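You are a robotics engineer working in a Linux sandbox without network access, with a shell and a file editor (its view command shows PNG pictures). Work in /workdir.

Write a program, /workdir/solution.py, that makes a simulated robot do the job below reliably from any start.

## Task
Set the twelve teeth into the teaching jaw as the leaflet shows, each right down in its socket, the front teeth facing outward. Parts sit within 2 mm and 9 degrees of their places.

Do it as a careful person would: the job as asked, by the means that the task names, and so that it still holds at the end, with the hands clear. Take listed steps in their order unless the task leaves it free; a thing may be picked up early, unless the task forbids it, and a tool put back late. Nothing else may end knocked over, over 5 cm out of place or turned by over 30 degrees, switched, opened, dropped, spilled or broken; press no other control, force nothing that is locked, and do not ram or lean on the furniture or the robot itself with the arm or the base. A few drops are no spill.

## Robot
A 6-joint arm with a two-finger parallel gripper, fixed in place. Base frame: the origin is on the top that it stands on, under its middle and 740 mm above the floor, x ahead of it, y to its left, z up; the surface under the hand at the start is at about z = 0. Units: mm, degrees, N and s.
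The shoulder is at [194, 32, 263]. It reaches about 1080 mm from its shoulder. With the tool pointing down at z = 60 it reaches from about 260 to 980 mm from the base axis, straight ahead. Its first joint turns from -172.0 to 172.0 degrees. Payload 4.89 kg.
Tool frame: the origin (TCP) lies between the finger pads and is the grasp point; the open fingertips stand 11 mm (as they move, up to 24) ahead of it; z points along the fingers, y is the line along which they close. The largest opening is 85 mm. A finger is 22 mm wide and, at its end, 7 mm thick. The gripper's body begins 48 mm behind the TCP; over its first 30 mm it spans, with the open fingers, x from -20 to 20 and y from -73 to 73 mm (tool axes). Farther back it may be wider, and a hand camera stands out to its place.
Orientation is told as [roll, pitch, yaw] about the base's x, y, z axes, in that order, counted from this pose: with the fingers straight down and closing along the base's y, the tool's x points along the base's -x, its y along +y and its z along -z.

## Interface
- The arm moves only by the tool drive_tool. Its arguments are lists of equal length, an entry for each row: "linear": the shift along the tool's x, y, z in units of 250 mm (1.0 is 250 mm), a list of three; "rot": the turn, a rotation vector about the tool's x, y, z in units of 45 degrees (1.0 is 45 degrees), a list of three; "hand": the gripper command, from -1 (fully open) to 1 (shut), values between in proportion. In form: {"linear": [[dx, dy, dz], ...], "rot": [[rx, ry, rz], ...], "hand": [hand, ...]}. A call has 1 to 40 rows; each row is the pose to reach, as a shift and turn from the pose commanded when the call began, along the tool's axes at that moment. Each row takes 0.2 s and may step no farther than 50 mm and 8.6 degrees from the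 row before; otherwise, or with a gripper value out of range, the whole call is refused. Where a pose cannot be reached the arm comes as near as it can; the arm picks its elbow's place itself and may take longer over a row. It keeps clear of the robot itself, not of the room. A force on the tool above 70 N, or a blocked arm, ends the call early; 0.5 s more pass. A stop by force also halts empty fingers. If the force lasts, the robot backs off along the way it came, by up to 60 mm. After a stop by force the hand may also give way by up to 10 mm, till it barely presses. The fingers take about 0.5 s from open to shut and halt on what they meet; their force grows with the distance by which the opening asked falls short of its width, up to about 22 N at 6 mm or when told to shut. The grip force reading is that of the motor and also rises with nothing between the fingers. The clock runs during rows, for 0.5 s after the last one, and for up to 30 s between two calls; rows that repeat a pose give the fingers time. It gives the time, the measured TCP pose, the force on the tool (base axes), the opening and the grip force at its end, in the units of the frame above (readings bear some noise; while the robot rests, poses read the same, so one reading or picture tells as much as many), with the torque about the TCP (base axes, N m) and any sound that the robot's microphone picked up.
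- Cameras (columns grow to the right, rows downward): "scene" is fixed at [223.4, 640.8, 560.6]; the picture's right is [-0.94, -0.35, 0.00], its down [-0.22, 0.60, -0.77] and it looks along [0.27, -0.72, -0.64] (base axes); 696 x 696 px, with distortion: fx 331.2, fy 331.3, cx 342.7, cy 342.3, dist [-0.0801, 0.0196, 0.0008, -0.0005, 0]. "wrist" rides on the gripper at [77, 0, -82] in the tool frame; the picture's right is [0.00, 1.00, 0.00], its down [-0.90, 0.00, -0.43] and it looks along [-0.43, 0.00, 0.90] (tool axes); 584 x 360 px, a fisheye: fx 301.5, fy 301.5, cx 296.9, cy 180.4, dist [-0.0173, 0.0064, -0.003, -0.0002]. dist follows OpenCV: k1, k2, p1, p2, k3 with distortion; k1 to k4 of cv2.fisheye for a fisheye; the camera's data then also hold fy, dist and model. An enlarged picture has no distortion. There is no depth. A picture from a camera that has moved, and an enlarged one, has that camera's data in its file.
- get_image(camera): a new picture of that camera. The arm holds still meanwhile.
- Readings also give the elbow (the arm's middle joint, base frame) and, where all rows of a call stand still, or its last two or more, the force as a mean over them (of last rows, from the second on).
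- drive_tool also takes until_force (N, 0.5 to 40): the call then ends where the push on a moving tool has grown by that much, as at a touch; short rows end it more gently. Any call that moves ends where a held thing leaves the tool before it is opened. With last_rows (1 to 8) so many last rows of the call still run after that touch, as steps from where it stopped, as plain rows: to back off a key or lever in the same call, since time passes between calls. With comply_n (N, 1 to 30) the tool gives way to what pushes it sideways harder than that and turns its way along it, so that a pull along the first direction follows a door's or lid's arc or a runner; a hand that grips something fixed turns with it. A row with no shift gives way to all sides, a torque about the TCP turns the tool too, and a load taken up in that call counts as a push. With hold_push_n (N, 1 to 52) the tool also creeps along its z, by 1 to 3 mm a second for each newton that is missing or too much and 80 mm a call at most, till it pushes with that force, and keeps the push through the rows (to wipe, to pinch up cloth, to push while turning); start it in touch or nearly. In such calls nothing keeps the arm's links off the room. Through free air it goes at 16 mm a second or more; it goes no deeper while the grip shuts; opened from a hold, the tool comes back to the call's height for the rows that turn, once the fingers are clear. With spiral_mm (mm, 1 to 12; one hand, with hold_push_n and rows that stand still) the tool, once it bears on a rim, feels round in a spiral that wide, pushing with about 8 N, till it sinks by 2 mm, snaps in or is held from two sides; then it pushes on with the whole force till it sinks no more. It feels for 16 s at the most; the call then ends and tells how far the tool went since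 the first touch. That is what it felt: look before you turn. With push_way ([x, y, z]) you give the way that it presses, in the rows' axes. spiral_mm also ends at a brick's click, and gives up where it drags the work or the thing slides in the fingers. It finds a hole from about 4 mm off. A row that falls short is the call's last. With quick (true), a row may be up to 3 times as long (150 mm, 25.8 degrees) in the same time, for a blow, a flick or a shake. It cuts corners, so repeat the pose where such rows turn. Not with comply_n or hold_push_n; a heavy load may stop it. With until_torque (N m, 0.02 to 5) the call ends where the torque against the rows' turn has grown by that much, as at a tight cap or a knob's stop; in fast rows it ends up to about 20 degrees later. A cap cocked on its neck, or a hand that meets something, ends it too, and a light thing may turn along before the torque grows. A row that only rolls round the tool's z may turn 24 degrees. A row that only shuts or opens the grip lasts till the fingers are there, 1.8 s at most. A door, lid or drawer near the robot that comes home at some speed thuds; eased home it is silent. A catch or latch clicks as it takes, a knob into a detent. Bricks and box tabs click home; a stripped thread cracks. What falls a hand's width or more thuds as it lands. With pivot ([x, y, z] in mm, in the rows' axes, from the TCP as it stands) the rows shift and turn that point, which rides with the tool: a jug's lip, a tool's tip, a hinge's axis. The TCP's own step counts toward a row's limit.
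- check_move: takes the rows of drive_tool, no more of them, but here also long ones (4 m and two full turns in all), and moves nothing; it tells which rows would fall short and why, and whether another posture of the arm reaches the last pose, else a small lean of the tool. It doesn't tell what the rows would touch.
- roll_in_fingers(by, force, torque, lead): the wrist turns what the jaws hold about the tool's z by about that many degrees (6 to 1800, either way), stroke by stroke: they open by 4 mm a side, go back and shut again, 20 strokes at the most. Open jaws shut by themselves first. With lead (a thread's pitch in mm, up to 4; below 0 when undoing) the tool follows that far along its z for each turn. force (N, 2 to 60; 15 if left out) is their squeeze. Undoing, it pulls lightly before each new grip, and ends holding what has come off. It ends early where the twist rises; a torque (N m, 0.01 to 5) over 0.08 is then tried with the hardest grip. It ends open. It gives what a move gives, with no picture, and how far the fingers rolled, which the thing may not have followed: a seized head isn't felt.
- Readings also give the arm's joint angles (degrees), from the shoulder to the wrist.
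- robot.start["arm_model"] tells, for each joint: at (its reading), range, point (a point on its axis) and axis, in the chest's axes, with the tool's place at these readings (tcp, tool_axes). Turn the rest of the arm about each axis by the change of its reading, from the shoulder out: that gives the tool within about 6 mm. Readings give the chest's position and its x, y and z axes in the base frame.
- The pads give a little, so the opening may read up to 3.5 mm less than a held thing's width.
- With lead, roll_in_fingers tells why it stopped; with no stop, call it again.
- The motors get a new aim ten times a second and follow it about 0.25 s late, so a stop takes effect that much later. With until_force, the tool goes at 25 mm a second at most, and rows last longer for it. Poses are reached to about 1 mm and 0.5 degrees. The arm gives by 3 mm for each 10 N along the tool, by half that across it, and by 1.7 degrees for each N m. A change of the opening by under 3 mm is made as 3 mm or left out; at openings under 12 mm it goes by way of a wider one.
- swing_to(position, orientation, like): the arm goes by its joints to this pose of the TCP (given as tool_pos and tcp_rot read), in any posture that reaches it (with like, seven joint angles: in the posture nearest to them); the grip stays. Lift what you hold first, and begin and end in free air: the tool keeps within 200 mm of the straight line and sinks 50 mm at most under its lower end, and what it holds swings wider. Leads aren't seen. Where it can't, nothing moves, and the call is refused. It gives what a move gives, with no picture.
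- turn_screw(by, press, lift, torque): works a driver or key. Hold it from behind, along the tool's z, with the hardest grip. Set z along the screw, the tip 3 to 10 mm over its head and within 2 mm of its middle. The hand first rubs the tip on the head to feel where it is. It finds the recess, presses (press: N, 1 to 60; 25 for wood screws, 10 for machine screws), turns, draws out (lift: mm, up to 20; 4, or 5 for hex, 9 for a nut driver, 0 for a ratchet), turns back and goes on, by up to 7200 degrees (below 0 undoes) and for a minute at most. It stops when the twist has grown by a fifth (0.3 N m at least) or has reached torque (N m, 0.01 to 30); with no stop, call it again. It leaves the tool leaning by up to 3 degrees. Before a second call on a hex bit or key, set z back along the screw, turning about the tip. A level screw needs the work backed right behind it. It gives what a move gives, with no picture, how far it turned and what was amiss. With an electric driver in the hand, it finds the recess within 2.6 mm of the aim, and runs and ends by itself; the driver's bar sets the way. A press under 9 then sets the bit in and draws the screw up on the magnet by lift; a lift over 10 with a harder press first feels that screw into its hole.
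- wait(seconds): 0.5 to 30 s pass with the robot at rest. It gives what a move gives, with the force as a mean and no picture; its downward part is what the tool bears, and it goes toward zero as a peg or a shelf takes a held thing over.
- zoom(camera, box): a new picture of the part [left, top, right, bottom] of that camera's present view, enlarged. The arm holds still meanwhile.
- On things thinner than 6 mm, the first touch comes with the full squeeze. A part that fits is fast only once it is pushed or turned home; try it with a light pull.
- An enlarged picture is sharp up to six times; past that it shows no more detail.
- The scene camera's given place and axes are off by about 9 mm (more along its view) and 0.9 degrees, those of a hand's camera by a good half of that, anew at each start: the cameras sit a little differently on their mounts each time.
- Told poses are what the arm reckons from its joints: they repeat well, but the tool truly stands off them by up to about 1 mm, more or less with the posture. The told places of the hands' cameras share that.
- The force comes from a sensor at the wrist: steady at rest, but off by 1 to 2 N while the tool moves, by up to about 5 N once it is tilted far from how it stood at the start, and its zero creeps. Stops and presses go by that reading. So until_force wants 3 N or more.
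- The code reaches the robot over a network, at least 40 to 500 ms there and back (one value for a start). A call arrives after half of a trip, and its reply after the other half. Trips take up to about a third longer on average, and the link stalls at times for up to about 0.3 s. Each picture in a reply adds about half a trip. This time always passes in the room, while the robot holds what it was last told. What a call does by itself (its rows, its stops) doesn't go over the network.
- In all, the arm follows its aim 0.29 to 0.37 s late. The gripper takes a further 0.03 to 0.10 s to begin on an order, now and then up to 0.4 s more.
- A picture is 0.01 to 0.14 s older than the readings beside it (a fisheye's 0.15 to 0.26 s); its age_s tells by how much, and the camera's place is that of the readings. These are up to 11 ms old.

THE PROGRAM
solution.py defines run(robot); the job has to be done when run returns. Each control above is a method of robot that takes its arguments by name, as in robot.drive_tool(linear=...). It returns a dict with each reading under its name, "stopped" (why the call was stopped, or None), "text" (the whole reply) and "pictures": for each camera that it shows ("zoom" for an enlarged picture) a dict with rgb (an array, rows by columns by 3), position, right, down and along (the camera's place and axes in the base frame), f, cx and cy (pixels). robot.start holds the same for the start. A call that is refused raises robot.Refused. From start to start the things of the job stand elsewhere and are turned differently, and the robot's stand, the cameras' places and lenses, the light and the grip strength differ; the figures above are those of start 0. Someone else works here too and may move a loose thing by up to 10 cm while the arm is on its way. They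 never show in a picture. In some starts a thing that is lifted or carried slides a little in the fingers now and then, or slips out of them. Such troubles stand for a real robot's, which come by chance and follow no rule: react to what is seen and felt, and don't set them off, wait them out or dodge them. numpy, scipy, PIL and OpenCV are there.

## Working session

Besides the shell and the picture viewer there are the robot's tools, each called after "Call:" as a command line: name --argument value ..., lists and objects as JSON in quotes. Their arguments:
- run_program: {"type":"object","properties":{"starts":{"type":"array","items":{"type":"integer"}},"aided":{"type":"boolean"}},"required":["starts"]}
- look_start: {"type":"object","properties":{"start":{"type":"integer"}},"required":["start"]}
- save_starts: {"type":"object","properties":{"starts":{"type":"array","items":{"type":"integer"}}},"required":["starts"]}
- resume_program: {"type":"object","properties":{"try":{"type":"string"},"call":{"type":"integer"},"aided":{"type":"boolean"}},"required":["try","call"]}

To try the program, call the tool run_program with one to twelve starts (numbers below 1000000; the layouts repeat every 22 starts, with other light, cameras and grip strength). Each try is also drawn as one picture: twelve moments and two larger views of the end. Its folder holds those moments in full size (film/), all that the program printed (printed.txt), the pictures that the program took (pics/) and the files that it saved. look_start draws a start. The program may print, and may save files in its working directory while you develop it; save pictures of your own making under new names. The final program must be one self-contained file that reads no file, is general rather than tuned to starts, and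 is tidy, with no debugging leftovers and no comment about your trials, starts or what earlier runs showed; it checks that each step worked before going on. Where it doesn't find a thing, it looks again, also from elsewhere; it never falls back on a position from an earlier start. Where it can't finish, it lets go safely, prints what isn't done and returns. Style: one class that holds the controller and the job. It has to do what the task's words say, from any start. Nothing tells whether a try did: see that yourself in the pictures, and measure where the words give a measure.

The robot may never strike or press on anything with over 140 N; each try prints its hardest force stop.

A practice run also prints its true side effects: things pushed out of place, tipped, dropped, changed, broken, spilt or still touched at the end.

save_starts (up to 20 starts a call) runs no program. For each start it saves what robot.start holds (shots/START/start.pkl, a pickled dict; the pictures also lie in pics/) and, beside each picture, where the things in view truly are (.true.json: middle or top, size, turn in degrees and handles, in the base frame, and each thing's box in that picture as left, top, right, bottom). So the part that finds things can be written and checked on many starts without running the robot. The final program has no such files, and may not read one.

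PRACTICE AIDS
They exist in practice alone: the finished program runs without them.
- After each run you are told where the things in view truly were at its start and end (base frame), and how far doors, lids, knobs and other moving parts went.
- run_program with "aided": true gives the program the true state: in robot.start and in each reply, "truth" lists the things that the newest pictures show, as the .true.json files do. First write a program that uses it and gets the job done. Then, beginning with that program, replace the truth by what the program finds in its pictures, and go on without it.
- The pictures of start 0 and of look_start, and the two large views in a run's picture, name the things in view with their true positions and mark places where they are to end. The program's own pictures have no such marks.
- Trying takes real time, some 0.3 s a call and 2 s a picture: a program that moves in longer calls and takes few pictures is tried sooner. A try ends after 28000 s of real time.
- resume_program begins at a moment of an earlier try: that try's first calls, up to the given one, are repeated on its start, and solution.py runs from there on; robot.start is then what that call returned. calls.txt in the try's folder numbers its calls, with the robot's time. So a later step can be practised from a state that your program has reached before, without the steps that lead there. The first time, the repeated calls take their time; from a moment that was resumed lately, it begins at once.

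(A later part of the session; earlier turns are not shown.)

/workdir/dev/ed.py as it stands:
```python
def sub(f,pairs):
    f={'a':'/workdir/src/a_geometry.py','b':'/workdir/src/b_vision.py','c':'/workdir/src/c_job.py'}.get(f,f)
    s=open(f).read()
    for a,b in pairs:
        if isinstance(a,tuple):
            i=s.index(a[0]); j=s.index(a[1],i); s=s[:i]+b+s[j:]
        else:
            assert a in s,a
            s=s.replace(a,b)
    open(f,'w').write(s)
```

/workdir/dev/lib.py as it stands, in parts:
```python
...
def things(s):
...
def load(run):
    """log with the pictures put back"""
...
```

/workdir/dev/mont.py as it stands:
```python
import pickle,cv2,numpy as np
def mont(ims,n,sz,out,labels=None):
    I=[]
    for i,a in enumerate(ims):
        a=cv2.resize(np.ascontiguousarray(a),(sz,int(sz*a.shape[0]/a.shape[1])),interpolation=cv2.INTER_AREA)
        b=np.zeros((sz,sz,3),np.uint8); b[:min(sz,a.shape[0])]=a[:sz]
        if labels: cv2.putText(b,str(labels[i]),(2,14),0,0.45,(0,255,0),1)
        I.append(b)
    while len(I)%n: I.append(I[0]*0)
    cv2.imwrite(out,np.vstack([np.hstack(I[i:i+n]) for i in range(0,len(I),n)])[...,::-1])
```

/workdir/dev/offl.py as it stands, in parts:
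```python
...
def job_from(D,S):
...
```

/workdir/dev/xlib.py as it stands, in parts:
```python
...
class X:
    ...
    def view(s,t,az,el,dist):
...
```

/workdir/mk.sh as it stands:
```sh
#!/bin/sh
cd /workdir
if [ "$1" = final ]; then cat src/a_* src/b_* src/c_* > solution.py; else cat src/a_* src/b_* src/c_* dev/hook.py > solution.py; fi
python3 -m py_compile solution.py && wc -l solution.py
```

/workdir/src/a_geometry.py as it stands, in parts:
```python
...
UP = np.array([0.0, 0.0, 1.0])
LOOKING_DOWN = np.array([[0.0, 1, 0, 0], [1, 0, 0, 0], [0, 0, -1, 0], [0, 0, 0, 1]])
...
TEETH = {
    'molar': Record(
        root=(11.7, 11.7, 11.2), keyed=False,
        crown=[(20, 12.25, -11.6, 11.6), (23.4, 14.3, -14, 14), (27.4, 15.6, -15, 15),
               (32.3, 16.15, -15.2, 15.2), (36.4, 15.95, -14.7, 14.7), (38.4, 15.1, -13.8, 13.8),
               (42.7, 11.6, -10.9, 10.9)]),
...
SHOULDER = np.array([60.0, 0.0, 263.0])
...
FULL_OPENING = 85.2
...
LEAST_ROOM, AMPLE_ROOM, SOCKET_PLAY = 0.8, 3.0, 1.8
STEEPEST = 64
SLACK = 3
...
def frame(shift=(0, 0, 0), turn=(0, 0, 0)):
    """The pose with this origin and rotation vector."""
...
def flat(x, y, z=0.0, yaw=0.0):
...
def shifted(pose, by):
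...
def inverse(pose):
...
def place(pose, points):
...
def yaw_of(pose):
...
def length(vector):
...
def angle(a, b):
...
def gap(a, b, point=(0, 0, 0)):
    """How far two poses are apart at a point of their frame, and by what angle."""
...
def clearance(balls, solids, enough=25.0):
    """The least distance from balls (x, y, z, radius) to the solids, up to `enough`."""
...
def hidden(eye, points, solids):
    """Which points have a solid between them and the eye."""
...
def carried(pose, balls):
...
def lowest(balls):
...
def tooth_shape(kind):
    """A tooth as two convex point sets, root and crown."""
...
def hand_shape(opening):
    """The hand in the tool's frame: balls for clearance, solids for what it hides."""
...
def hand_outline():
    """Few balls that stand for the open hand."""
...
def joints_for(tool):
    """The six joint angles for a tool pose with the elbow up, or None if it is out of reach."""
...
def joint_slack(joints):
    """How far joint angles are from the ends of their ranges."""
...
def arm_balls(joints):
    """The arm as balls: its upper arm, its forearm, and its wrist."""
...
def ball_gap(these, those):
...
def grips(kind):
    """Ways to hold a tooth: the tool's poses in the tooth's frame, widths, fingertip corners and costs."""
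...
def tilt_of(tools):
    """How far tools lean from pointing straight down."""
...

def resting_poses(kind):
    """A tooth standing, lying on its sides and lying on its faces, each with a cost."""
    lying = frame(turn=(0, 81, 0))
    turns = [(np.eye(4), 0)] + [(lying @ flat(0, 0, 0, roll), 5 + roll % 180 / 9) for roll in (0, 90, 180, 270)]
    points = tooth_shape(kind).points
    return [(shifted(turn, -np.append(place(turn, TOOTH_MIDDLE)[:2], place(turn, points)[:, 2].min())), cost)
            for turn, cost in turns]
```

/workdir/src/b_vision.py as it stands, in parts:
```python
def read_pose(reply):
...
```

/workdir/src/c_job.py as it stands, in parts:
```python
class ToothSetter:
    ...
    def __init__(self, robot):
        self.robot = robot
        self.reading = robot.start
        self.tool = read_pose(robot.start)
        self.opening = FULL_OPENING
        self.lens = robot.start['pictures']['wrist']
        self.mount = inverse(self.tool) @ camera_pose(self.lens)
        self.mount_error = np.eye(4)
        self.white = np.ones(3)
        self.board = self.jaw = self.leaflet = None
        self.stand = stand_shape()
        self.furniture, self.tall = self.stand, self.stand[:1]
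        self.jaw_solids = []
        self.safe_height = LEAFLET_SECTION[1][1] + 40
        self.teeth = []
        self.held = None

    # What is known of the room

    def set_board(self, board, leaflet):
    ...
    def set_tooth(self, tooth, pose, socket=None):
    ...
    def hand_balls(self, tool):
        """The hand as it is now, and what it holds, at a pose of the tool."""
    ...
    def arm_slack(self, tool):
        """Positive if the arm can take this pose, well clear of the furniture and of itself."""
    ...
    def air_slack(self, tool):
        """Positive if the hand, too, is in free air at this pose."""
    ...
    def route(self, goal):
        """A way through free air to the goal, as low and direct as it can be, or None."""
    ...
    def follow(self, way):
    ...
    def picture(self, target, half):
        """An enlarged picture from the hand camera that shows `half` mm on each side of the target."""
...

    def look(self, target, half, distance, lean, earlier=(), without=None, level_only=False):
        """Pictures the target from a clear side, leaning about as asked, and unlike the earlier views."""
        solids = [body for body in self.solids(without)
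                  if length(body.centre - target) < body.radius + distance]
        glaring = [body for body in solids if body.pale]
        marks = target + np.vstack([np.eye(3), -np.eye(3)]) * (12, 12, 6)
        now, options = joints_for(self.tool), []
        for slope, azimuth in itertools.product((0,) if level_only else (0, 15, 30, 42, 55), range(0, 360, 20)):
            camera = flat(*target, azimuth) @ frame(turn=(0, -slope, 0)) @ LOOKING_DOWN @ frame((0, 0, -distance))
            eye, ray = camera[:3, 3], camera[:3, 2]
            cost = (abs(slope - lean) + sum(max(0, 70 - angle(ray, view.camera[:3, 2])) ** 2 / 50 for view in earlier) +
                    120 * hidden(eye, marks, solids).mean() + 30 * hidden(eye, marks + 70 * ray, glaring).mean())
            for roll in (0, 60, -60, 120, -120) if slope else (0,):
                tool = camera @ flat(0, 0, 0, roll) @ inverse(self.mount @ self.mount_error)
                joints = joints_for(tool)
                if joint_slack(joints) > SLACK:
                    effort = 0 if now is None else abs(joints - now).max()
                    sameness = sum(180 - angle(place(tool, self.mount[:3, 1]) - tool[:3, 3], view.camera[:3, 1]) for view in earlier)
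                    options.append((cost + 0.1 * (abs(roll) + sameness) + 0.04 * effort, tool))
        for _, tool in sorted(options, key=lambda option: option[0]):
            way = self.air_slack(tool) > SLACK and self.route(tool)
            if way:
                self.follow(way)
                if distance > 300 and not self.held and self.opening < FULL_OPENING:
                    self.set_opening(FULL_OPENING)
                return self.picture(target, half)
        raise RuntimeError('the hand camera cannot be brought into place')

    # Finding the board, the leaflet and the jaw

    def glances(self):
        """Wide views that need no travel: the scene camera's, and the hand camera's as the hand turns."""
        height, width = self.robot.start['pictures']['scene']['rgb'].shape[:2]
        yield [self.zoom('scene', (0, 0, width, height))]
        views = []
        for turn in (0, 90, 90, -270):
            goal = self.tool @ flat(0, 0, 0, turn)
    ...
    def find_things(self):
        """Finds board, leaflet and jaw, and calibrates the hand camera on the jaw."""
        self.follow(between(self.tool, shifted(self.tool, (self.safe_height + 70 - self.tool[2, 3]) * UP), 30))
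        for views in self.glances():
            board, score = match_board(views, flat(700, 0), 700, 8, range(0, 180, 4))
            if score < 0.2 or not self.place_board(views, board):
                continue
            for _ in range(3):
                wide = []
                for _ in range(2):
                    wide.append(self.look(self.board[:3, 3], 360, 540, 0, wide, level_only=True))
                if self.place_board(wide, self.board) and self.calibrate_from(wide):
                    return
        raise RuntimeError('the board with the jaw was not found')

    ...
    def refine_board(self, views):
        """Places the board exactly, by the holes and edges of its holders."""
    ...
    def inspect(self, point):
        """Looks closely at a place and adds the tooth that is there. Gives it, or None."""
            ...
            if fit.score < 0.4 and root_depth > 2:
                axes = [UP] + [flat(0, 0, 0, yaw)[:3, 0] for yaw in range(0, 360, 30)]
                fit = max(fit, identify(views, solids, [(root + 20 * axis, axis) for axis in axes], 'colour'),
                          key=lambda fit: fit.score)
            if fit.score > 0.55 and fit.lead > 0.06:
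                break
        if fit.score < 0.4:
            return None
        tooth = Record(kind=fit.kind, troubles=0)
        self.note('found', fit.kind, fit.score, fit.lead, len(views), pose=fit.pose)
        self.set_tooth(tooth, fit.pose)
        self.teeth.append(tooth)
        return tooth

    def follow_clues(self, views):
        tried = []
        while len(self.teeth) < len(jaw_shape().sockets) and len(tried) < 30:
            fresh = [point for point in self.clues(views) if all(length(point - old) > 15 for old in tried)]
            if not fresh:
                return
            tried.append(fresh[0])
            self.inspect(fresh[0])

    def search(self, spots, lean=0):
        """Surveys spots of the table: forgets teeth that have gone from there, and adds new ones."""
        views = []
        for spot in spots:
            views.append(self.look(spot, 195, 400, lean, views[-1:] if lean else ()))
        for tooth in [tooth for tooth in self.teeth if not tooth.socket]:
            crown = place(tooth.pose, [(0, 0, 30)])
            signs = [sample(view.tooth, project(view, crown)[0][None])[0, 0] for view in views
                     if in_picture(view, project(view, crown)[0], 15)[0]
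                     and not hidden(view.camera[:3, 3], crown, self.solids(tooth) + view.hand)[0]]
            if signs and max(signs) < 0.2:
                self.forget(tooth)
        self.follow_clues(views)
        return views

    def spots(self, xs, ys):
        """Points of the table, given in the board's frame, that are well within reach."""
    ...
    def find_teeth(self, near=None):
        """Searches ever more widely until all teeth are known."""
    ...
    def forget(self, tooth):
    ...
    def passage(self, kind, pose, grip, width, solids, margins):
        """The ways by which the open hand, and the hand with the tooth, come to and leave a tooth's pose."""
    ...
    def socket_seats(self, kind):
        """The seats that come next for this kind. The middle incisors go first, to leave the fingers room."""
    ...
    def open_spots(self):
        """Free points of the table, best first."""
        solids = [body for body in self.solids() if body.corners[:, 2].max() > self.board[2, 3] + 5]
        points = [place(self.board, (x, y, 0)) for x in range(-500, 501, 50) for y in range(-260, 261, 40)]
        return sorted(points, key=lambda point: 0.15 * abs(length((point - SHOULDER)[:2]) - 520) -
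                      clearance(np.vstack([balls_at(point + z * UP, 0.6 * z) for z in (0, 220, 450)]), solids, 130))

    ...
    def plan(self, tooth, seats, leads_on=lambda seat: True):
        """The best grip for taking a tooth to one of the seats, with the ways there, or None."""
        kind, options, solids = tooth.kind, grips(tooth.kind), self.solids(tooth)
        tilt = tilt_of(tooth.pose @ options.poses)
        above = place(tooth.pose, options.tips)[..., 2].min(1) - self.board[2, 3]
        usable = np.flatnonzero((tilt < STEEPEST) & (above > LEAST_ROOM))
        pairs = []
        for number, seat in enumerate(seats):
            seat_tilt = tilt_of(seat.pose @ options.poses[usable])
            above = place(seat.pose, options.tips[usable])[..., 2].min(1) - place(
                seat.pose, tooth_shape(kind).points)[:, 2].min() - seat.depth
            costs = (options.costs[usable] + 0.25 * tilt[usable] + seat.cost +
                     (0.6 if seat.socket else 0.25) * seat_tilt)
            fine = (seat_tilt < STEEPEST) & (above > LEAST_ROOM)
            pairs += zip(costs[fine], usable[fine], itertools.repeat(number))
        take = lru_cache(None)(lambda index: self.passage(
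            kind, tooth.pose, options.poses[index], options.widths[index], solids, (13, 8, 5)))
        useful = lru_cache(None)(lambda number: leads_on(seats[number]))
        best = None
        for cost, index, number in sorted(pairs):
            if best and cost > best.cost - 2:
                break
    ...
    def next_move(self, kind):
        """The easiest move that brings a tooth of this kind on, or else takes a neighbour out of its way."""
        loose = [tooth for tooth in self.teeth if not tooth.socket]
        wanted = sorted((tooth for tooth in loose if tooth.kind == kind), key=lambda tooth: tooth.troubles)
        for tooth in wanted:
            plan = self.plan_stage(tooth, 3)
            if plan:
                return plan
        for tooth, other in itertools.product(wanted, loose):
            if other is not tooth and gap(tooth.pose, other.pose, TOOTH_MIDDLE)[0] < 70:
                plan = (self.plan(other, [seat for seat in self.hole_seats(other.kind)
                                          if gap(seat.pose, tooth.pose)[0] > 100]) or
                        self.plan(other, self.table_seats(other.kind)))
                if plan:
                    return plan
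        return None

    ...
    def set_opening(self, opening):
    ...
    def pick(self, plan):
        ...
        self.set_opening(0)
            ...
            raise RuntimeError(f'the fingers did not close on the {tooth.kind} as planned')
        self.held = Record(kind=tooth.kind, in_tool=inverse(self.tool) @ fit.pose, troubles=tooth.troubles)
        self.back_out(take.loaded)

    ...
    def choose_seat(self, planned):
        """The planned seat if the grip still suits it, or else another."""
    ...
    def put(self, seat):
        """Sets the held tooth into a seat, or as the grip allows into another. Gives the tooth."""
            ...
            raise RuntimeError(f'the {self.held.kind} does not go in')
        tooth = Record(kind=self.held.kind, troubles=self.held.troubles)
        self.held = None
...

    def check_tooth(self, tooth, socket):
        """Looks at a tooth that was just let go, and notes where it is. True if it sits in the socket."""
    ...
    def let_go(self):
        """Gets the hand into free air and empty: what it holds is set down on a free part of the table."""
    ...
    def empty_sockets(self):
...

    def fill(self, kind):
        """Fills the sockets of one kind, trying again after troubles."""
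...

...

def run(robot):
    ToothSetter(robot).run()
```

View /workdir/m1.png

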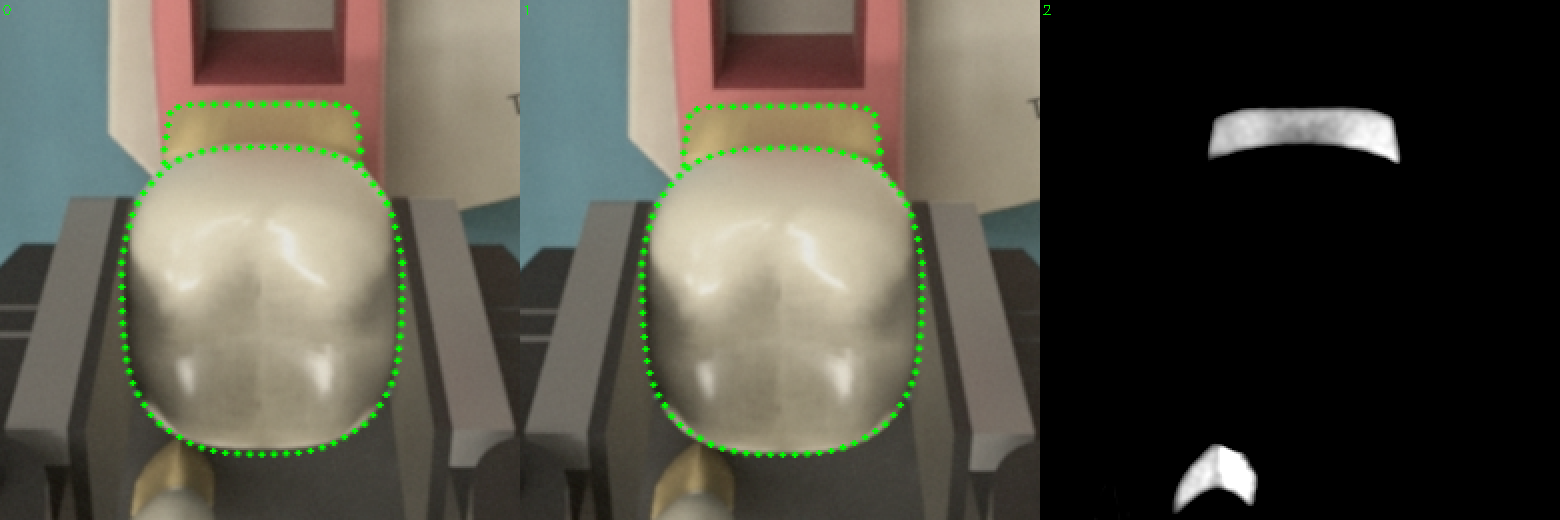

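```bash
cd /workdir && python3 - <<'E'
exec(open('dev/ed.py').read())
sub('c',[
("        self.held = None\n\n    # What is known","        self.held = None\n        self.failed_grips = []\n\n    # What is known"),
(("    def look(self","    # Finding the board"),'''    def outlooks(self, target, distance, lean, earlier, solids):
        """Tool poses for picturing the target, best first: from a clear side, and unlike the earlier views."""
        solids = [body for body in solids if length(body.centre - target) < body.radius + distance]
        glaring = [body for body in solids if body.pale]
        marks = target + np.vstack([np.eye(3), -np.eye(3)]) * (12, 12, 6)
        now, options = joints_for(self.tool), []
        for slope, azimuth in itertools.product((0, 15, 30, 42, 55) if lean else (0, 15), range(0, 360, 20)):
            camera = flat(*target, azimuth) @ frame(turn=(0, -slope, 0)) @ LOOKING_DOWN @ frame((0, 0, -distance))
            eye, ray = camera[:3, 3], camera[:3, 2]
            cost = (abs(slope - lean) * (1 if lean else 5) + 120 * hidden(eye, marks, solids).mean() +
                    30 * hidden(eye, marks + 70 * ray, glaring).mean() +
                    sum(max(0, 70 - angle(ray, view.camera[:3, 2])) ** 2 / 50 for view in earlier))
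            for roll in (0, 60, -60, 120, -120) if slope else (0,):
                rolled = camera @ flat(0, 0, 0, roll)
                tool = rolled @ inverse(self.mount @ self.mount_error)
                joints = joints_for(tool)
                if joint_slack(joints) > SLACK:
                    effort = 0 if now is None else abs(joints - now).max()
                    sameness = sum(180 - angle(rolled[:3, 1], view.camera[:3, 1]) for view in earlier)
                    options.append((cost + 0.1 * (abs(roll) + sameness) + 0.04 * effort, tool))
        return [tool for _, tool in sorted(options, key=lambda option: option[0])]

    def look(self, target, half, distance, lean, earlier=(), without=None):
        """Pictures the target from about this distance, with the line of sight leaning about as asked."""
        for farther in (1, 1.3, 0.8, 1.7):
            tools = self.outlooks(target, distance * farther, lean, earlier, self.solids(without))
            for tool in itertools.islice((tool for tool in tools if self.air_slack(tool) > SLACK), 12):
                way = self.route(tool)
                if way:
                    self.follow(way)
                    if distance > 300 and not self.held and self.opening < FULL_OPENING:
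                        self.set_opening(FULL_OPENING)
                    return self.picture(target, half)
        raise RuntimeError('the hand camera cannot be brought into place')

'''),
(", wide, level_only=True)",", wide)"),
("            self.inspect(fresh[0])\n","            self.attempt(self.inspect, fresh[0])\n"),
("            views.append(self.look(spot, 195, 400, lean, views[-1:] if lean else ()))\n",
 "            view = self.attempt(self.look, spot, 195, 400, lean, views[-1:] if lean else ())\n            if view:\n                views.append(view)\n"),
("Record(kind=fit.kind, troubles=0)","Record(kind=fit.kind)"),
(", troubles=tooth.troubles)",")"),(", troubles=self.held.troubles)",")"),
("        wanted = sorted((tooth for tooth in loose if tooth.kind == kind), key=lambda tooth: tooth.troubles)\n",
 "        wanted = sorted((tooth for tooth in loose if tooth.kind == kind),\n                        key=lambda tooth: sum(gap(tool, tooth.pose)[0] < 60 for tool in self.failed_grips))\n"),
("        tilt = tilt_of(tooth.pose @ options.poses)\n","        tools = tooth.pose @ options.poses\n        tilt = tilt_of(tools)\n        effort = options.costs + 0.25 * tilt + 15 * sum(resemble(tools, tool) for tool in self.failed_grips)\n"),
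("            costs = (options.costs[usable] + 0.25 * tilt[usable] + seat.cost +\n                     (0.6 if seat.socket else 0.25) * seat_tilt)\n",
 "            costs = effort[usable] + seat.cost + (0.6 if seat.socket else 0.25) * seat_tilt\n"),
("        return sorted(points, key=lambda point: 0.15 * abs(length((point - SHOULDER)[:2]) - 520) -\n",
 "        return sorted(points, key=lambda point: 0.15 * abs(length((point - SHOULDER)[:2]) - 520) +\n                      0.1 * length(point - self.jaw[:3, 3]) -\n"),
(("    def fill(self","def run(robot)"),'''    def attempt(self, step, *arguments):
        """Gives a step's result, or None if it ran into trouble."""
        try:
            return step(*arguments)
        except (RuntimeError, self.robot.Refused) as trouble:
            print(f'Trouble: {trouble}.')
            return None

    def move(self, plan):
        self.note('plan', plan.tooth.kind, plan.cost, 'socket' if plan.seat.socket else plan.seat.depth, plan.width,
                  plan.take.opening, tilt_of(plan.take.empty[0]), pose=plan.tooth.pose)
        self.pick(plan)
        tooth, seat = self.put(plan.seat)
        self.check_tooth(tooth, seat.socket)
        return tooth

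    def fill(self, kind):
        """Fills the sockets of one kind, trying again after troubles."""
        for _ in range(6 + 4 * sum(socket.kind == kind for socket in self.empty_sockets())):
            if not self.socket_seats(kind):
                return
            plan = self.next_move(kind)
            if plan is None:
                self.teeth = [tooth for tooth in self.teeth if tooth.socket]
                self.find_teeth()
                plan = self.next_move(kind)
            if plan is None:
                return
            if not self.attempt(self.move, plan):
                below = np.append(self.tool[:2, 3], self.board[2, 3])
                self.failed_grips.append(plan.take.empty[0])
                self.forget(plan.tooth)
                self.let_go()
                self.find_teeth(below)

    def note(self, *words, **more):
        pass

    def set_teeth(self):
        self.find_things()
        self.refine_board(self.search(self.spots((-310, 0, 310), (-130, 130))))
        self.find_teeth()
        for kind in TEETH:
            self.fill(kind)
        self.look(self.jaw[:3, 3], 110, 330, 15)

    def run(self):
        self.attempt(self.set_teeth)
        self.attempt(self.let_go)
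        for socket in self.empty_sockets():
            print(f'Not done: a {socket.kind} is not in its socket.')


'''),
])
sub('a',[('def resting_poses','''def resemble(tools, other):
    """Which of the tool poses are much like the other."""
    return (length(tools[:, :3, 3] - other[:3, 3]) < 8) & (abs(tools - other)[:, :3, :3].max((1, 2)) < 0.25)


def resting_poses''')])
E
./mk.sh && python3 dev/offl.py 014_start3
```

```text
1623 solution.py
== 014_start3
molar socket cost 12 w 30.4 open 43.4 tilts 0 0 y [ 0.  1. -0.] tip [-0.    0.   24.41] 1.2s
molar NO PLAN 1.0s [(array([-378.,  -88.,   12.]), array([ 0.07, -0.99,  0.07]))]
premolar socket cost 10 w 23.2 open 36.2 tilts 0 0 y [0. 1. 0.] tip [-0.   -0.   23.29] 0.6s
premolar socket cost 10 w 23.2 open 36.2 tilts 0 0 y [ 0.  1. -0.] tip [-0.    0.   23.29] 0.1s
premolar 0 cost 104 w 23.2 open 28.2 tilts 10 11 y [-0. -1.  0.] tip [-3.5   0.   33.64] 4.5s
premolar socket cost 51 w 23.2 open 36.2 tilts 61 20 y [-0. -1. -0.] tip [ 3.16  0.   26.85] 0.1s
premolar socket cost 30 w 23.2 open 36.2 tilts 10 10 y [-0.  1.  0.] tip [ 5.68 -0.   24.68] 0.6s
canine 0 cost 84 w 21.1 open 34.1 tilts 7 1 y [-0.  1.  0.] tip [ 4.44  0.12 26.86] 2.6s
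canine 16 cost 76 w 21.1 open 34.1 tilts 61 20 y [0. 1. 0.] tip [-3.67  0.12 23.1 ] 0.5s
canine socket cost 16 w 21.1 open 34.1 tilts 0 0 y [ 0.  1. -0.] tip [-0.    0.12 23.12] 0.1s
canine socket cost 16 w 21.1 open 34.1 tilts 0 0 y [ 0.  1. -0.] tip [-0.    0.12 23.12] 0.1s
incisor socket cost 20 w 17.1 open 30.1 tilts 0 0 y [-0.  1. -0.] tip [-0.    0.04 22.11] 0.8s
incisor socket cost 21 w 17.1 open 30.1 tilts 0 0 y [-0.  1.  0.] tip [-2.    0.04 22.11] 0.2s
incisor socket cost 23 w 17.1 open 30.1 tilts 0 0 y [0. 1. 0.] tip [-0.    0.04 22.11] 0.4s
incisor socket cost 23 w 17.1 open 30.1 tilts 0 0 y [-0.  1. -0.] tip [-0.    0.04 22.11] 0.3s
```

Call:
run_program --starts '[3]' --aided true

```text
start 3: the program ran to its end; ended at 1706 s after 644 calls; force stops 0; side effects: none; picture: runs/017_start3/film.png
truly, at the start (base frame, mm): teaching jaw middle [204.0, -466.0, 43.0], turned -72.0 degrees; model incisor middle [168.0, -269.0, 36.0], turned -84.0 degrees; model incisor middle [401.0, -366.0, 24.0], turned 34.0 degrees; model incisor middle [352.0, -233.0, 36.0], turned 172.0 degrees; model incisor middle [337.0, -279.0, 36.0], turned 0.0 degrees; model canine middle [407.0, -705.0, 9.0], turned -72.0 degrees; model canine middle [322.0, -834.0, 27.0], turned -44.0 degrees; model premolar middle [371.0, -419.0, 34.0], turned -177.0 degrees; model premolar middle [172.0, -231.0, 34.0], turned -80.0 degrees; model premolar middle [404.0, -539.0, 22.0], turned -133.0 degrees; model premolar middle [138.0, -665.0, 8.0], turned -106.0 degrees; model molar middle [169.0, -88.0, 13.0], turned 34.0 degrees; model molar middle [395.0, -767.0, 22.0], turned 0.0 degrees; leaflet middle [544.0, -543.0, 133.0], turned -91.0 degrees
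truly, at the end (base frame, mm): teaching jaw middle [204.0, -466.0, 43.0], turned -72.0 degrees; model incisor middle [144.0, -458.0, 54.0], turned -116.0 degrees; model incisor middle [146.0, -495.0, 54.0], turned -57.0 degrees; model incisor middle [140.0, -476.0, 54.0], turned -84.0 degrees; model incisor middle [160.0, -508.0, 54.0], turned -29.0 degrees; model canine middle [155.0, -440.0, 57.0], turned -130.0 degrees; model canine middle [180.0, -516.0, 57.0], turned -13.0 degrees; model premolar middle [202.0, -519.0, 52.0], turned 176.0 degrees; model premolar middle [190.0, -409.0, 52.0], turned 38.0 degrees; model premolar middle [226.0, -520.0, 52.0], turned 180.0 degrees; model premolar middle [171.0, -423.0, 52.0], turned 42.0 degrees; model molar middle [169.0, -88.0, 13.0], turned 34.0 degrees; model molar middle [255.0, -520.0, 52.0], turned -178.0 degrees; tooth board middle [263.0, -459.0, 14.0], turned -89.0 degrees; leaflet middle [544.0, -543.0, 133.0], turned -91.0 degrees
Trouble: the arm stopped on its way: stopped in row 11: the held thing left the tool; the commanded pose is no
Trouble: the arm stopped on its way: stopped in row 10: the held thing left the tool; the commanded pose is no
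Trouble: there is no free way for the arm.
Not done: a molar is not in its socket.
cpu 71 seated 11
```

```bash
cd /workdir && cut -c1-130 runs/017_start3/notes.txt | grep -v " jaw 0.[6-9]"
```

```text
48 found molar 0.76 0.31 3
58 found premolar 0.75 0.37 3
66 found canine 0.78 0.32 3
73 found molar 0.66 0.17 3
81 found premolar 0.85 0.38 3
90 found incisor 0.79 0.35 3
99 found premolar 0.70 0.32 3
107 found premolar 0.71 0.25 3
118 found incisor 0.71 0.30 3
126 found canine 0.84 0.33 3
135 found incisor 0.75 0.29 3
143 found incisor 0.72 0.25 3
143 plan molar 11.87 socket 30.40 43.40 0.71
148 hover molar 0.86 0.12 0.80 124.00
150 grip 30.00 30.40 (0.30 0.34) (0.20 0.20 1.40)
155 held 0.64 0.64 120.00 (0.36 -0.25 0.42) (-1.32 -1.41 -0.57)
157 held 0.67 0.67 121.00 (0.28 -0.22 0.11) (-0.29 0.28 -0.74)
158 sink (-0.13 -0.44 0.31) None (-0.30 1.00 3.70)
164 check 0.83 (0.91 0.72) (-0.11 0.13 -0.02) (0.21 -1.70 0.12)
187 found premolar 0.75 0.36 3
195 found canine 0.84 0.35 3
202 found molar 0.67 0.20 3
211 found premolar 0.83 0.43 3
219 found incisor 0.85 0.44 3
227 found premolar 0.68 0.28 3
235 found premolar 0.67 0.27 3
244 found incisor 0.77 0.28 3
252 found canine 0.84 0.33 3
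262 found incisor 0.73 0.29 3
274 found incisor 0.75 0.32 3
274 plan premolar 9.88 socket 23.20 36.20 0.27
277 hover premolar 0.89 0.13 0.37 92.00
279 grip 22.90 23.20 (0.89 0.37) (-0.20 0.20 1.70)
280 PRINT Trouble: the arm stopped on its way: stopped in row 11: the held thing left the tool; the commanded pose is now the meas
292 found premolar 0.81 0.35 3
292 plan premolar 9.86 socket 23.20 36.20 0.20
295 hover premolar 0.88 0.38 0.21 90.00
297 grip 22.90 23.20 (0.62 0.16) (0.20 1.00 1.40)
300 held 0.81 0.81 86.00 (0.00 -0.54 -0.24) (0.35 -0.62 -0.23)
302 held 0.76 0.76 90.00 (-0.05 -0.23 -0.28) (-0.03 0.24 -0.59)
303 sink (0.03 -0.13 -0.26) None (-0.70 0.80 2.50)
309 check 0.81 (0.82 0.80) (-0.18 -0.13 0.14) (-0.16 1.55 -0.59)
309 plan premolar 124.87 0 44.49 57.49 10.69
313 hover premolar 0.68 0.19 0.94 120.00
316 grip 44.70 44.49 (0.52 0.24) (-0.10 0.00 1.10)
318 PRINT Trouble: the arm stopped on its way: stopped in row 10: the held thing left the tool; the commanded pose is now the meas
328 found premolar 0.78 0.31 3
328 plan premolar 31.39 socket 23.20 36.20 10.19
334 hover premolar 0.77 0.15 0.03 94.00
337 grip 22.90 23.20 (0.51 0.33) (-0.80 1.90 6.20)
341 held 0.70 0.70 94.00 (0.10 0.50 0.15) (0.74 -0.58 -0.07)
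343 held 0.68 0.68 97.00 (0.06 -0.29 -0.11) (0.07 0.44 0.25)
344 sink (-0.20 -0.05 -0.28) None (-0.20 1.00 2.50)
350 check 0.86 (0.88 0.85) (0.14 0.33 -0.10) (1.49 -0.28 0.22)
350 plan premolar 137.18 0 44.49 57.49 7.94
355 hover premolar 0.86 0.11 0.18 87.00
358 grip 44.70 44.49 (0.71 0.42) (-0.30 0.50 0.30)
362 held 0.70 0.70 96.00 (-0.60 -0.25 0.10) (0.87 -0.04 -0.31)
364 sink (0.32 -0.04 -0.46) None (-0.20 0.10 2.90)
370 check 0.73 (0.68 0.79) (-0.22 -1.07 0.37) (-1.11 0.45 -0.77)
370 plan premolar 93.50 0 23.20 36.20 19.96
374 hover premolar 0.64 0.35 0.48 98.00
377 grip 22.90 23.20 (0.68 0.31) (0.50 0.00 0.70)
380 held 0.70 0.70 79.00 (0.09 0.19 -0.40) (-0.56 2.04 -1.79)
383 sink (0.21 0.52 0.14) stopped in row 16: the force on the tool changed by as much  (0.00 -0.50 0.70)
389 check 0.76 (0.74 0.77) (0.53 0.56 0.49) (0.15 -0.71 -1.12)
389 plan premolar 67.89 socket 23.20 36.20 50.54
393 hover premolar 0.66 0.39 0.55 112.00
396 grip 23.10 23.20 (0.75 0.39) (-0.70 0.40 4.20)
400 held 0.62 0.62 97.00 (-0.00 -0.05 -0.81) (0.82 -1.00 0.19)
402 held 0.63 0.63 85.00 (0.01 -0.10 -0.53) (1.77 -4.92 -3.51)
403 sink (0.66 0.12 7.30) stopped in row 15: the force on the tool changed by as much  (0.30 -0.80 0.90)
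409 check 0.77 (0.71 0.80) (-2.12 -0.37 -0.07) (-0.49 -5.62 -1.13)
409 plan premolar 54.48 socket 23.20 36.20 60.29
413 hover premolar 0.68 0.39 0.52 116.00
416 grip 23.10 23.20 (0.51 0.46) (-0.50 1.90 1.70)
417 PRINT Trouble: there is no free way for the arm.
435 found premolar 0.71 0.29 3
435 plan premolar 14.44 socket 23.20 36.20 5.64
438 hover premolar 0.94 0.59 0.54 73.00
440 grip 22.90 23.20 (0.29 0.31) (0.10 1.20 1.00)
443 held 0.73 0.73 87.00 (-0.19 -0.30 -0.55) (0.50 -0.15 -0.07)
445 held 0.81 0.81 90.00 (-0.20 -0.16 -0.47) (-0.24 1.76 1.80)
446 sink (0.27 0.07 -1.01) None (-0.40 0.70 0.90)
452 check 0.76 (0.80 0.71) (-0.98 0.03 0.01) (-1.00 3.85 -1.10)
452 plan premolar 73.30 16 23.20 36.20 40.15
456 hover premolar 0.68 0.38 0.64 111.00
459 grip 23.10 23.20 (0.70 0.32) (-1.10 0.90 1.30)
463 held 0.73 0.73 102.00 (-0.06 0.67 -0.38) (-0.55 -2.03 -0.05)
463 hole 0.82 202.00 (0.21 0.76 0.00)
465 held 0.75 0.75 101.00 (-0.11 -0.32 0.03) (0.49 -0.49 -1.34)
466 sink (0.11 0.36 0.28) None (1.30 0.50 3.40)
472 check 0.71 (0.65 0.76) (-0.51 0.09 0.01) (-0.56 0.15 0.26)
472 plan premolar 9.95 socket 23.20 36.20 0.58
476 hover premolar 0.94 0.18 0.37 73.00
478 grip 22.90 23.20 (0.41 0.49) (-0.20 1.40 1.40)
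482 held 0.67 0.67 84.00 (0.03 0.62 -0.24) (1.07 -0.41 0.24)
484 held 0.82 0.82 84.00 (0.19 0.45 -0.50) (-0.03 -0.11 -0.28)
485 sink (-0.14 -0.61 0.12) None (-0.20 0.60 0.90)
492 check 0.86 (0.89 0.82) (0.31 -0.40 -0.60) (0.06 -0.01 -0.04)
492 plan canine 85.59 0 21.15 34.15 7.90
496 hover canine 0.79 0.38 0.58 103.00
499 grip 21.20 21.15 (0.74 0.35) (-0.20 -0.10 0.60)
502 held 0.69 0.69 89.00 (-0.03 0.21 -0.17) (0.13 0.08 1.22)
504 sink (-0.20 -0.32 0.24) None (0.00 0.50 1.60)
510 check 0.76 (0.78 0.73) (0.38 1.45 -0.43) (-0.62 -0.88 -4.26)
510 plan canine 15.75 socket 21.15 34.15 0.36
514 hover canine 0.86 0.26 0.53 88.00
516 grip 21.20 21.15 (0.29 0.31) (-0.30 0.70 0.90)
519 held 0.88 0.88 92.00 (-0.25 -0.14 -0.77) (-0.46 0.04 0.47)
521 held 0.84 0.84 91.00 (-0.05 0.23 -0.09) (0.27 0.23 -0.26)
522 sink (-0.02 -0.28 -0.58) None (0.20 1.20 2.10)
528 check 0.89 (0.91 0.88) (-0.37 -0.43 0.53) (-0.37 0.00 -1.15)
528 plan canine 93.84 16 21.15 34.15 50.25
532 hover canine 0.84 0.29 1.26 125.00
535 grip 21.20 21.15 (1.01 0.22) (-0.90 0.70 1.80)
539 held 0.63 0.63 114.00 (0.02 -0.61 -0.55) (0.20 -0.41 -0.74)
539 hole 0.89 142.00 (-0.46 -0.53 -0.00)
541 held 0.85 0.85 114.00 (0.08 -0.06 0.09) (-0.03 0.30 -0.51)
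542 sink (-0.20 -0.12 0.56) None (0.90 0.40 3.30)
548 check 0.88 (0.89 0.87) (0.88 0.26 0.24) (-0.13 0.29 -1.39)
548 plan canine 15.74 socket 21.15 34.15 0.32
552 hover canine 0.95 0.16 0.22 72.00
554 grip 21.20 21.15 (0.36 0.21) (0.00 0.40 1.20)
557 held 0.75 0.75 90.00 (-0.12 0.49 -0.30) (-1.05 0.33 0.59)
559 held 0.80 0.80 91.00 (-0.02 -0.06 -0.04) (-0.09 -0.12 -0.27)
560 sink (0.06 -0.21 -0.40) None (0.00 1.60 3.40)
566 check 0.85 (0.75 0.94) (0.21 0.20 -0.04) (0.26 -0.13 -0.53)
566 plan incisor 20.20 socket 17.10 30.10 0.29
571 hover incisor 0.88 0.09 0.36 78.00
573 grip 17.20 17.10 (0.73 0.21) (0.10 0.90 1.40)
577 held 0.81 0.81 83.00 (-0.06 0.26 -0.36) (0.42 -0.20 0.59)
579 held 0.77 0.77 83.00 (0.05 -0.20 0.01) (0.10 -0.31 -0.12)
580 sink (-0.35 -0.12 0.06) None (-0.30 0.70 3.30)
586 check 0.88 (0.89 0.87) (0.29 0.00 -0.08) (0.13 -0.24 -0.05)
586 plan incisor 20.72 socket 17.10 30.10 0.29
589 hover incisor 0.84 0.46 0.37 79.00
591 grip 17.20 17.10 (0.83 0.39) (-0.30 0.40 1.00)
595 held 0.77 0.77 82.00 (0.13 0.31 0.35) (-1.80 -1.04 1.32)
597 held 0.80 0.80 80.00 (-0.00 -0.10 -0.15) (-0.13 0.43 -1.21)
598 sink (-0.19 0.38 0.43) None (-0.60 0.80 3.00)
604 check 0.86 (0.88 0.84) (-0.31 -0.08 0.03) (-0.03 0.53 -1.09)
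604 plan incisor 23.23 socket 17.10 30.10 0.16
608 hover incisor 0.73 0.08 0.35 79.00
610 grip 17.20 17.10 (0.59 0.55) (-0.60 0.80 1.30)
613 held 0.82 0.82 81.00 (-0.08 0.43 -0.30) (-0.42 -0.32 0.83)
615 held 0.83 0.83 81.00 (0.11 0.28 0.28) (0.15 0.16 -0.74)
616 sink (-0.04 -0.35 -0.37) None (-1.40 3.20 1.10)
622 check 0.88 (0.83 0.92) (0.00 0.26 -0.14) (0.02 -0.19 -1.17)
622 plan incisor 23.56 socket 17.10 30.10 0.25
627 hover incisor 0.75 0.35 0.39 79.00
629 grip 17.20 17.10 (0.39 0.30) (-0.10 0.40 1.00)
632 held 0.84 0.84 83.00 (0.01 -0.07 -0.11) (-1.13 -1.06 0.30)
634 held 0.81 0.81 80.00 (-0.07 0.32 -0.25) (-0.06 0.22 0.20)
635 sink (-0.27 0.21 -0.44) None (-0.50 0.50 0.90)
641 check 0.83 (0.85 0.81) (-0.18 0.08 0.10) (-0.11 -0.40 -1.10)
644 PRINT Not done: a molar is not in its socket.
```

```bash
cd /workdir && cat > dev/h6.py <<'E'
exec(open('/workdir/dev/offl.py').read().split("if __name__")[0])
def why(j,q):
    J=joints_for(q); c,f,w=arm_balls(J); hand=carried(q,hand_outline()); b=j.hand_balls(q)
    print(q[:3,3].round(),J.round(),'j%.0f self %.0f %.0f upper %s furn %s low %.0f hand %s'%(joint_slack(J),ball_gap(np.vstack([hand,w]),c)-9,ball_gap(hand,f)-7,[round(clearance(c,[s],99)) for s in j.tall],[round(clearance(np.vstack([f,w]),[s],99)) for s in j.furniture],lowest(b)-j.safe_height,[round(clearance(b,[s],99)) for s in j.furniture]))
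if __name__=='__main__':
    D=load(sys.argv[1]); j=job_from(D,D['scenes'][0])
    for i in range(int(sys.argv[2]),int(sys.argv[3])+1):
        n,k,o=D['log'][i]
        if n!='zoom': j.reading=o; print(i,end=' '); why(j,read_pose(o))
E
python3 dev/h6.py 014_start3 187 195
```

```text
187 [ 330. -433.  198.] [-68.  22. 100. 101. 101. -92.] j61 self 238 80 upper [99, 99, 99, 99] furn [99, 99, 99, 99, 99, 99, 99, 99, 99, 99] low 78 hand [99, 99, 99, 99, 99, 99, 99, 99, 99, 99]
188 [205. -68. 119.] [-23.  -0. 153. 121. 125. -49.] j8 self 52 12 upper [99, 99, 52, 99] furn [95, 99, 99, 99, 99, 99, 99, 99, 99, 99] low 9 hand [42, 22, 82, 99, 88, 99, 99, 99, 99, 99]
189 [205. -68. 119.] [-23.  -0. 153. 121. 125. -49.] j8 self 52 12 upper [99, 99, 52, 99] furn [95, 99, 99, 99, 99, 99, 99, 99, 99, 99] low 4 hand [50, 20, 82, 99, 88, 94, 99, 99, 99, 99]
191 [188. -79.  39.] [-25.  27. 156. 150. 129. -50.] j5 self 23 4 upper [99, 99, 78, 99] furn [57, 83, 99, 99, 99, 85, 99, 99, 99, 99] low -75 hand [45, 14, 28, 99, 19, 15, 99, 99, 99, 99]
192 [177. -85.  29.] [-27.  31. 158. 156. 130. -51.] j3 self 13 2 upper [99, 99, 81, 99] furn [45, 73, 99, 99, 99, 75, 99, 99, 99, 99] low -85 hand [43, 6, 23, 99, 10, 5, 99, 99, 99, 99]
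193 [178. -84.  29.] [-27.  31. 158. 156. 130. -52.] j3 self 13 2 upper [99, 99, 81, 99] furn [45, 73, 99, 99, 99, 75, 99, 99, 99, 99] low -86 hand [46, 9, 29, 99, 13, 4, 99, 99, 99, 99]
194 [210. -66. 123.] [-20.   3. 150. 116. 126. -45.] j11 self 74 10 upper [99, 99, 57, 99] furn [99, 99, 99, 99, 99, 99, 99, 99, 99, 99] low 8 hand [59, 28, 88, 99, 94, 98, 99, 99, 99, 99]
195 [  88. -544.  126.] [-97.  47.  72.  70. 100. -21.] j58 self 239 75 upper [99, 99, 99, 99] furn [99, 99, 99, 99, 99, 99, 89, 99, 99, 99] low 9 hand [99, 99, 99, 99, 99, 99, 99, 99, 99, 99]
```

```bash
cd /workdir && cat > dev/h7.py <<'E'
exec(open('/workdir/dev/h6.py').read().split("\nif __name__")[0])
D=load('017_start3'); plans=[n for n in D['notes'] if n['w'][0]=='plan']
k=[i for i,n in enumerate(plans) if n['call']==409][0]; S=D['scenes'][k]; j=job_from(D,S)
t=min(j.teeth,key=lambda t:gap(t.pose,plans[k]['pose'])[0]); j.set_tooth(t,t.pose)
o=grips('premolar'); i=np.argsort(o.costs)[:3]
for a in i:
    T=t.pose@o.poses[a]; print(o.costs[a],tilt_of(T)); why(j,T); sol=j.solids(t)
    print(clearance(carried(T,hand_shape(23).balls),sol),clearance(carried(shifted(t.pose,23*UP),tooth_shape('premolar').balls),sol), j.passage('premolar',t.pose,o.poses[a],o.widths[a],sol,(13,8,5)) is None)
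print([ (x['centre'],x['tilt']) for x in plans[k]['truth'] if length(x['centre']-place(t.pose,(0,0,22)))<8],place(t.pose,(0,0,22.3)))
p=j.next_move('premolar'); print(p.tooth is t,p.tooth.pose[:3,3],p.cost)
j.reading=D['log'][417][2]; j.tool=read_pose(j.reading); j.held=Record(kind='premolar',in_tool=inverse(p.take.empty[0])@p.tooth.pose); j.forget(p.tooth)
s,pa=j.choose_seat(p.seat); why(j,j.tool); why(j,pa.loaded[-1]); print(j.route(pa.loaded[-1]) is None)
print('molar')
j=job_from(D,D['scenes'][0]); t=[t for t in j.teeth if t.kind=='molar'][1]; o=grips('molar'); T=t.pose@o.poses; sol=j.solids(t)
u=np.flatnonzero((tilt_of(T)<STEEPEST)&(place(t.pose,o.tips)[...,2].min(1)-j.board[2,3]>LEAST_ROOM))
r=[(min(clearance(carried(T[a],hand_shape(round(o.widths[a]+5)).balls),sol),j.arm_slack(T[a])),a) for a in u]
for v,a in sorted(r)[-6:]:
    j.reading=dict(opening=o.widths[a]+5); print('%.1f'%v,o.widths[a].round(),tilt_of(T[a]).round(),j.passage('molar',t.pose,o.poses[a],o.widths[a],sol,(13,8,5)) is None,end=' '); why(j,T[a])
E
python3 dev/h7.py
```

```text
8.712121212145352 80.2866229693411
[ -10. -577.   12.] [-122.   73.   55.   48.   62. -174.] j-1 self 242 124 upper [93, 99, 99, 99] furn [99, 99, 99, 99, 99, -9, 99, 99, 99, 99] low -168 hand [99, 99, 99, 99, 99, -70, 99, 99, 99, 99]
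-70.30723501006351 22.604109587819657 True
8.712121212145352 80.2866229693411
[ -10. -577.   12.] [-122.   73.   55.   48.   62.    6.] j32 self 221 124 upper [93, 99, 99, 99] furn [99, 99, 99, 99, 99, -9, 99, 99, 99, 99] low -122 hand [99, 99, 99, 99, 99, -32, 99, 99, 99, 99]
-31.720844724916432 22.604109587819657 True
9.712121212144986 70.2885321949181
[  -9. -577.   14.] [-122.   66.   64.   62.   63.   11.] j39 self 240 123 upper [96, 99, 99, 99] furn [99, 99, 99, 99, 99, 16, 82, 99, 99, 99] low -101 hand [99, 99, 99, 99, 99, -11, 99, 99, 99, 99]
-10.623758524154002 22.604109587819657 True
[([9.0, -565.0, 8.0], 80)] [   9.41 -565.81    8.22]
True [  28.48 -554.87    4.45] 54.483247798799724
[ -12. -578.  117.] [-121.   51.   71.   65.   66.   16.] j49 self 239 121 upper [98, 99, 99, 99] furn [99, 99, 99, 99, 99, 99, 27, 99, 99, 99] low 2 hand [99, 99, 99, 99, 99, 92, 99, 99, 99, 99]
[ 164. -432.  143.] [-101.   13.  122.  119.   78. -144.] j29 self 211 109 upper [99, 99, 99, 99] furn [99, 99, 99, 99, 99, 99, 35, 99, 99, 99] low 3 hand [99, 99, 99, 99, 81, 93, 99, 99, 99, 99]
True
molar
-2.2 43.0 56.0 True [180. -82.  27.] [-23.  34. 154. 148. 132. -43.] j7 self 38 -2 upper [99, 99, 76, 99] furn [69, 82, 99, 99, 99, 61, 99, 99, 99, 99] low -87 hand [52, 15, 27, 99, 13, 3, 99, 99, 99, 99]
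-2.0 43.0 56.0 True [181. -81.  27.] [-23.  34. 154. 147. 132. -43.] j7 self 39 -2 upper [99, 99, 76, 99] furn [70, 83, 99, 99, 99, 62, 99, 99, 99, 99] low -86 hand [52, 15, 27, 99, 14, 4, 99, 99, 99, 99]
-1.6 43.0 56.0 True [183. -80.  25.] [-22.  34. 154. 147. 132. -43.] j7 self 41 -2 upper [99, 99, 76, 99] furn [72, 84, 99, 99, 99, 60, 99, 99, 99, 99] low -89 hand [55, 18, 29, 99, 14, 1, 99, 99, 99, 99]
-1.3 43.0 46.0 True [181. -82.  27.] [-28.  31. 160. 163. 128. -55.] j1 self -1 7 upper [99, 99, 83, 99] furn [31, 70, 99, 99, 99, 81, 99, 99, 99, 99] low -88 hand [45, 10, 28, 99, 13, 2, 99, 99, 99, 99]
-1.3 43.0 46.0 True [181. -82.  27.] [-28.  31. 160. 163. 128. 125.] j1 self -1 37 upper [99, 99, 83, 99] furn [31, 70, 99, 99, 99, 81, 99, 99, 99, 99] low -88 hand [45, 10, 28, 99, 13, 2, 99, 99, 99, 99]
1.4 45.0 56.0 False [181. -83.  25.] [-27.  33. 151. 139. 129. -38.] j10 self 62 4 upper [99, 99, 81, 99] furn [92, 93, 85, 99, 83, 58, 99, 99, 99, 99] low -89 hand [61, 24, 20, 99, 9, 1, 99, 99, 99, 99]
```

```bash
cd /workdir && python3 - <<'E'
exec(open('/workdir/dev/lib.py').read())
S=pickle.load(open('shots/3/start.pkl','rb')); m=S['arm_model']; print(str(m)[:1200])
for k in TEETH:
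    P=tooth_shape(k).points; r=[]
    for roll in (0,90,180,270):
        h=[(-(place(frame(turn=(0,t,0))@flat(0,0,0,roll),P-(0,0,26))[:,2].min()),t) for t in range(65,100)]
        r.append(np.round(min(h),1).tolist())
    print(k,r)
import collections
print(collections.Counter((t['name'][6:9],t['tilt'],t['centre'][2]) for s in range(22) for t in things(s) if t['name'].startswith('model') and t['tilt']>3))
E
```

```text
{'at': [-36.38, 2.97, 0.0, 104.21, 107.22, 90.02, -36.42], 'range': [[-170.0, 170.0], [-95.0, 112.0], [0.0, 0.0], [2.0, 164.0], [-66.0, 273.0], [-170.0, 170.0], [-175.0, 175.0]], 'point': [[60.0, 0.0, 0.0], [141.8, 111.1, 0.0], [141.8, 111.1, 0.0], [81.9, -7.4, 424.5], [383.4, -229.6, 308.7], [458.8, -127.3, 308.7], [539.3, -186.7, 208.7]], 'axis': [[0.0, 0.0, 1.0], [0.5931, 0.8051, 0.0], [0.0, 0.0, 0.0], [0.5931, 0.8051, 0.0], [-0.5931, -0.8051, 0.0], [-0.8051, 0.5931, -0.0007], [0.0004, -0.0006, -1.0]], 'slides': [False, False, False, False, False, False, False], 'tcp': [539.4, -186.8, 66.7], 'tool_axes': [[-1.0, -0.0008, -0.0004], [-0.0008, 1.0, -0.0006], [0.0004, -0.0006, -1.0]]}
molar [[15.0, 77.0], [14.4, 78.0], [15.0, 77.0], [14.4, 78.0]]
premolar [[8.8, 80.0], [10.9, 80.0], [8.8, 80.0], [10.9, 80.0]]
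canine [[8.8, 81.0], [10.2, 83.0], [8.8, 81.0], [10.4, 83.0]]
incisor [[6.9, 83.0], [8.4, 85.0], [6.9, 83.0], [8.5, 85.0]]
Counter({('mol', 82, 13.0): 6, ('inc', 85, 6.0): 5, ('mol', 79, 14.0): 5, ('pre', 80, 8.0): 4, ('can', 81, 9.0): 3, ('pre', 81, 8.0): 3, ('inc', 94, 9.0): 2, ('pre', 83, 10.0): 2, ('can', 83, 9.0): 2, ('mol', 87, 17.0): 1, ('inc', 83, 6.0): 1, ('can', 58, 18.0): 1, ('can', 94, 11.0): 1, ('can', 113, 13.0): 1, ('pre', 81, 10.0): 1, ('pre', 104, 14.0): 1, ('mol', 179, 22.0): 1, ('inc', 85, 8.0): 1, ('can', 83, 10.0): 1})
```

```bash
cd /workdir && python3 dev/show.py 017_start3 393 409; python3 - <<'E'
exec(open('/workdir/dev/lib.py').read())
D=load('017_start3'); H={'molar':43,'premolar':45,'canine':53,'incisor':48}
for n in D['notes']:
    if 393<=n['call']<=409 and 'pose' in n:
        c=place(n['pose'],(0,0,22.3)); x=min(n['truth'],key=lambda x:length(x['centre']-c)); print(n['call'],n['w'][0],c,angle(n['pose'][:3,2],UP),yaw_of(n['pose']),x['centre'],x['tilt'],x['yaw'])
print(D['log'][280][2]['text'][-330:])
E
```

```text
394 drive 20 4 [10.0, -686.2, 26.5] [-1.3, 50.6, -91.7] 36.3 [-1.0, 0.8, 1.7] 
395 drive 3 4 [11.1, -686.0, 26.5] [-1.3, 50.6, -91.7] 36.3 [-1.3, 1.2, 1.2] 
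396 drive 3  [11.1, -686.5, 26.2] [-1.4, 51.1, -91.7] 23.1 [-0.7, 0.4, 4.2] 
397 drive 13  [11.1, -686.7, 119.3] [-1.4, 51.1, -91.7] 23.1 [-0.9, 0.9, 0.9] 
398 drive 20  [286.8, -780.0, 453.1] [8.7, -6.9, -162.2] 23.1 [0.2, 0.4, 0.2] 
399 drive 18  [216.5, -519.9, 142.0] [-0.5, -29.6, 174.2] 23.1 [0.2, -0.6, 0.2] 
401 drive 11 4 [217.8, -520.5, 106.9] [0.8, -30.5, 173.6] 23.1 [0.3, -0.3, 0.0] 
403 drive 17 9 [220.8, -519.0, 85.1] [2.8, -35.8, 175.9] 23.1 [0.3, -0.8, 0.9] stopped in row 15: the force on the tool changed by as much as was ask
404 drive 3  [220.0, -519.1, 84.9] [2.9, -35.8, 175.9] 29.6 [0.4, -0.4, 0.8] 
405 drive 8  [224.2, -517.8, 125.7] [2.9, -35.8, 175.9] 29.6 [0.5, -0.9, 0.5] 
407 drive 20  [211.7, -482.0, 157.6] [1.4, -23.9, -116.5] 29.6 [0.7, -0.4, 0.3] 
408 drive 7  [211.4, -467.3, 142.7] [0.0, -29.1, -99.8] 29.6 [0.6, 0.0, 0.8] 
400 held [ 202.9  -517.93  115.84] 1.5387026198987988 -5.746296629191576 [202.0, -518.0, 116.0] 2 175.0
402 held [ 203.98 -519.07   80.44] 5.371452916230221 -9.276528839326083 [203.0, -519.0, 81.0] 1 175.0
409 check [ 202.03 -519.39   52.63] 5.640657734424886 -6.755405673544248 [202.0, -519.0, 53.0] 6 174.0
409 plan [   9.41 -565.81    8.22] 80.2866229693607 -156.62220305178482 [9.0, -565.0, 8.0] 80 -150.0
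gles: [-68.5, 18.3, 0.0, 118.2, 136.6, 89.6, 109.0]
elbow: [115.1, -122.1, 667.0]
joints allow a turn about the tool's z of: [60.0, -280.0]
chest position: [-0.1, 0.1, 263.0]
chest axes: [[1.0, 0.0, 0.0], [0.0, 1.0, 0.0], [0.0, 0.0, 1.0]]
stopped in row 11: the held thing left the tool; the commanded pose is now the measured one
```

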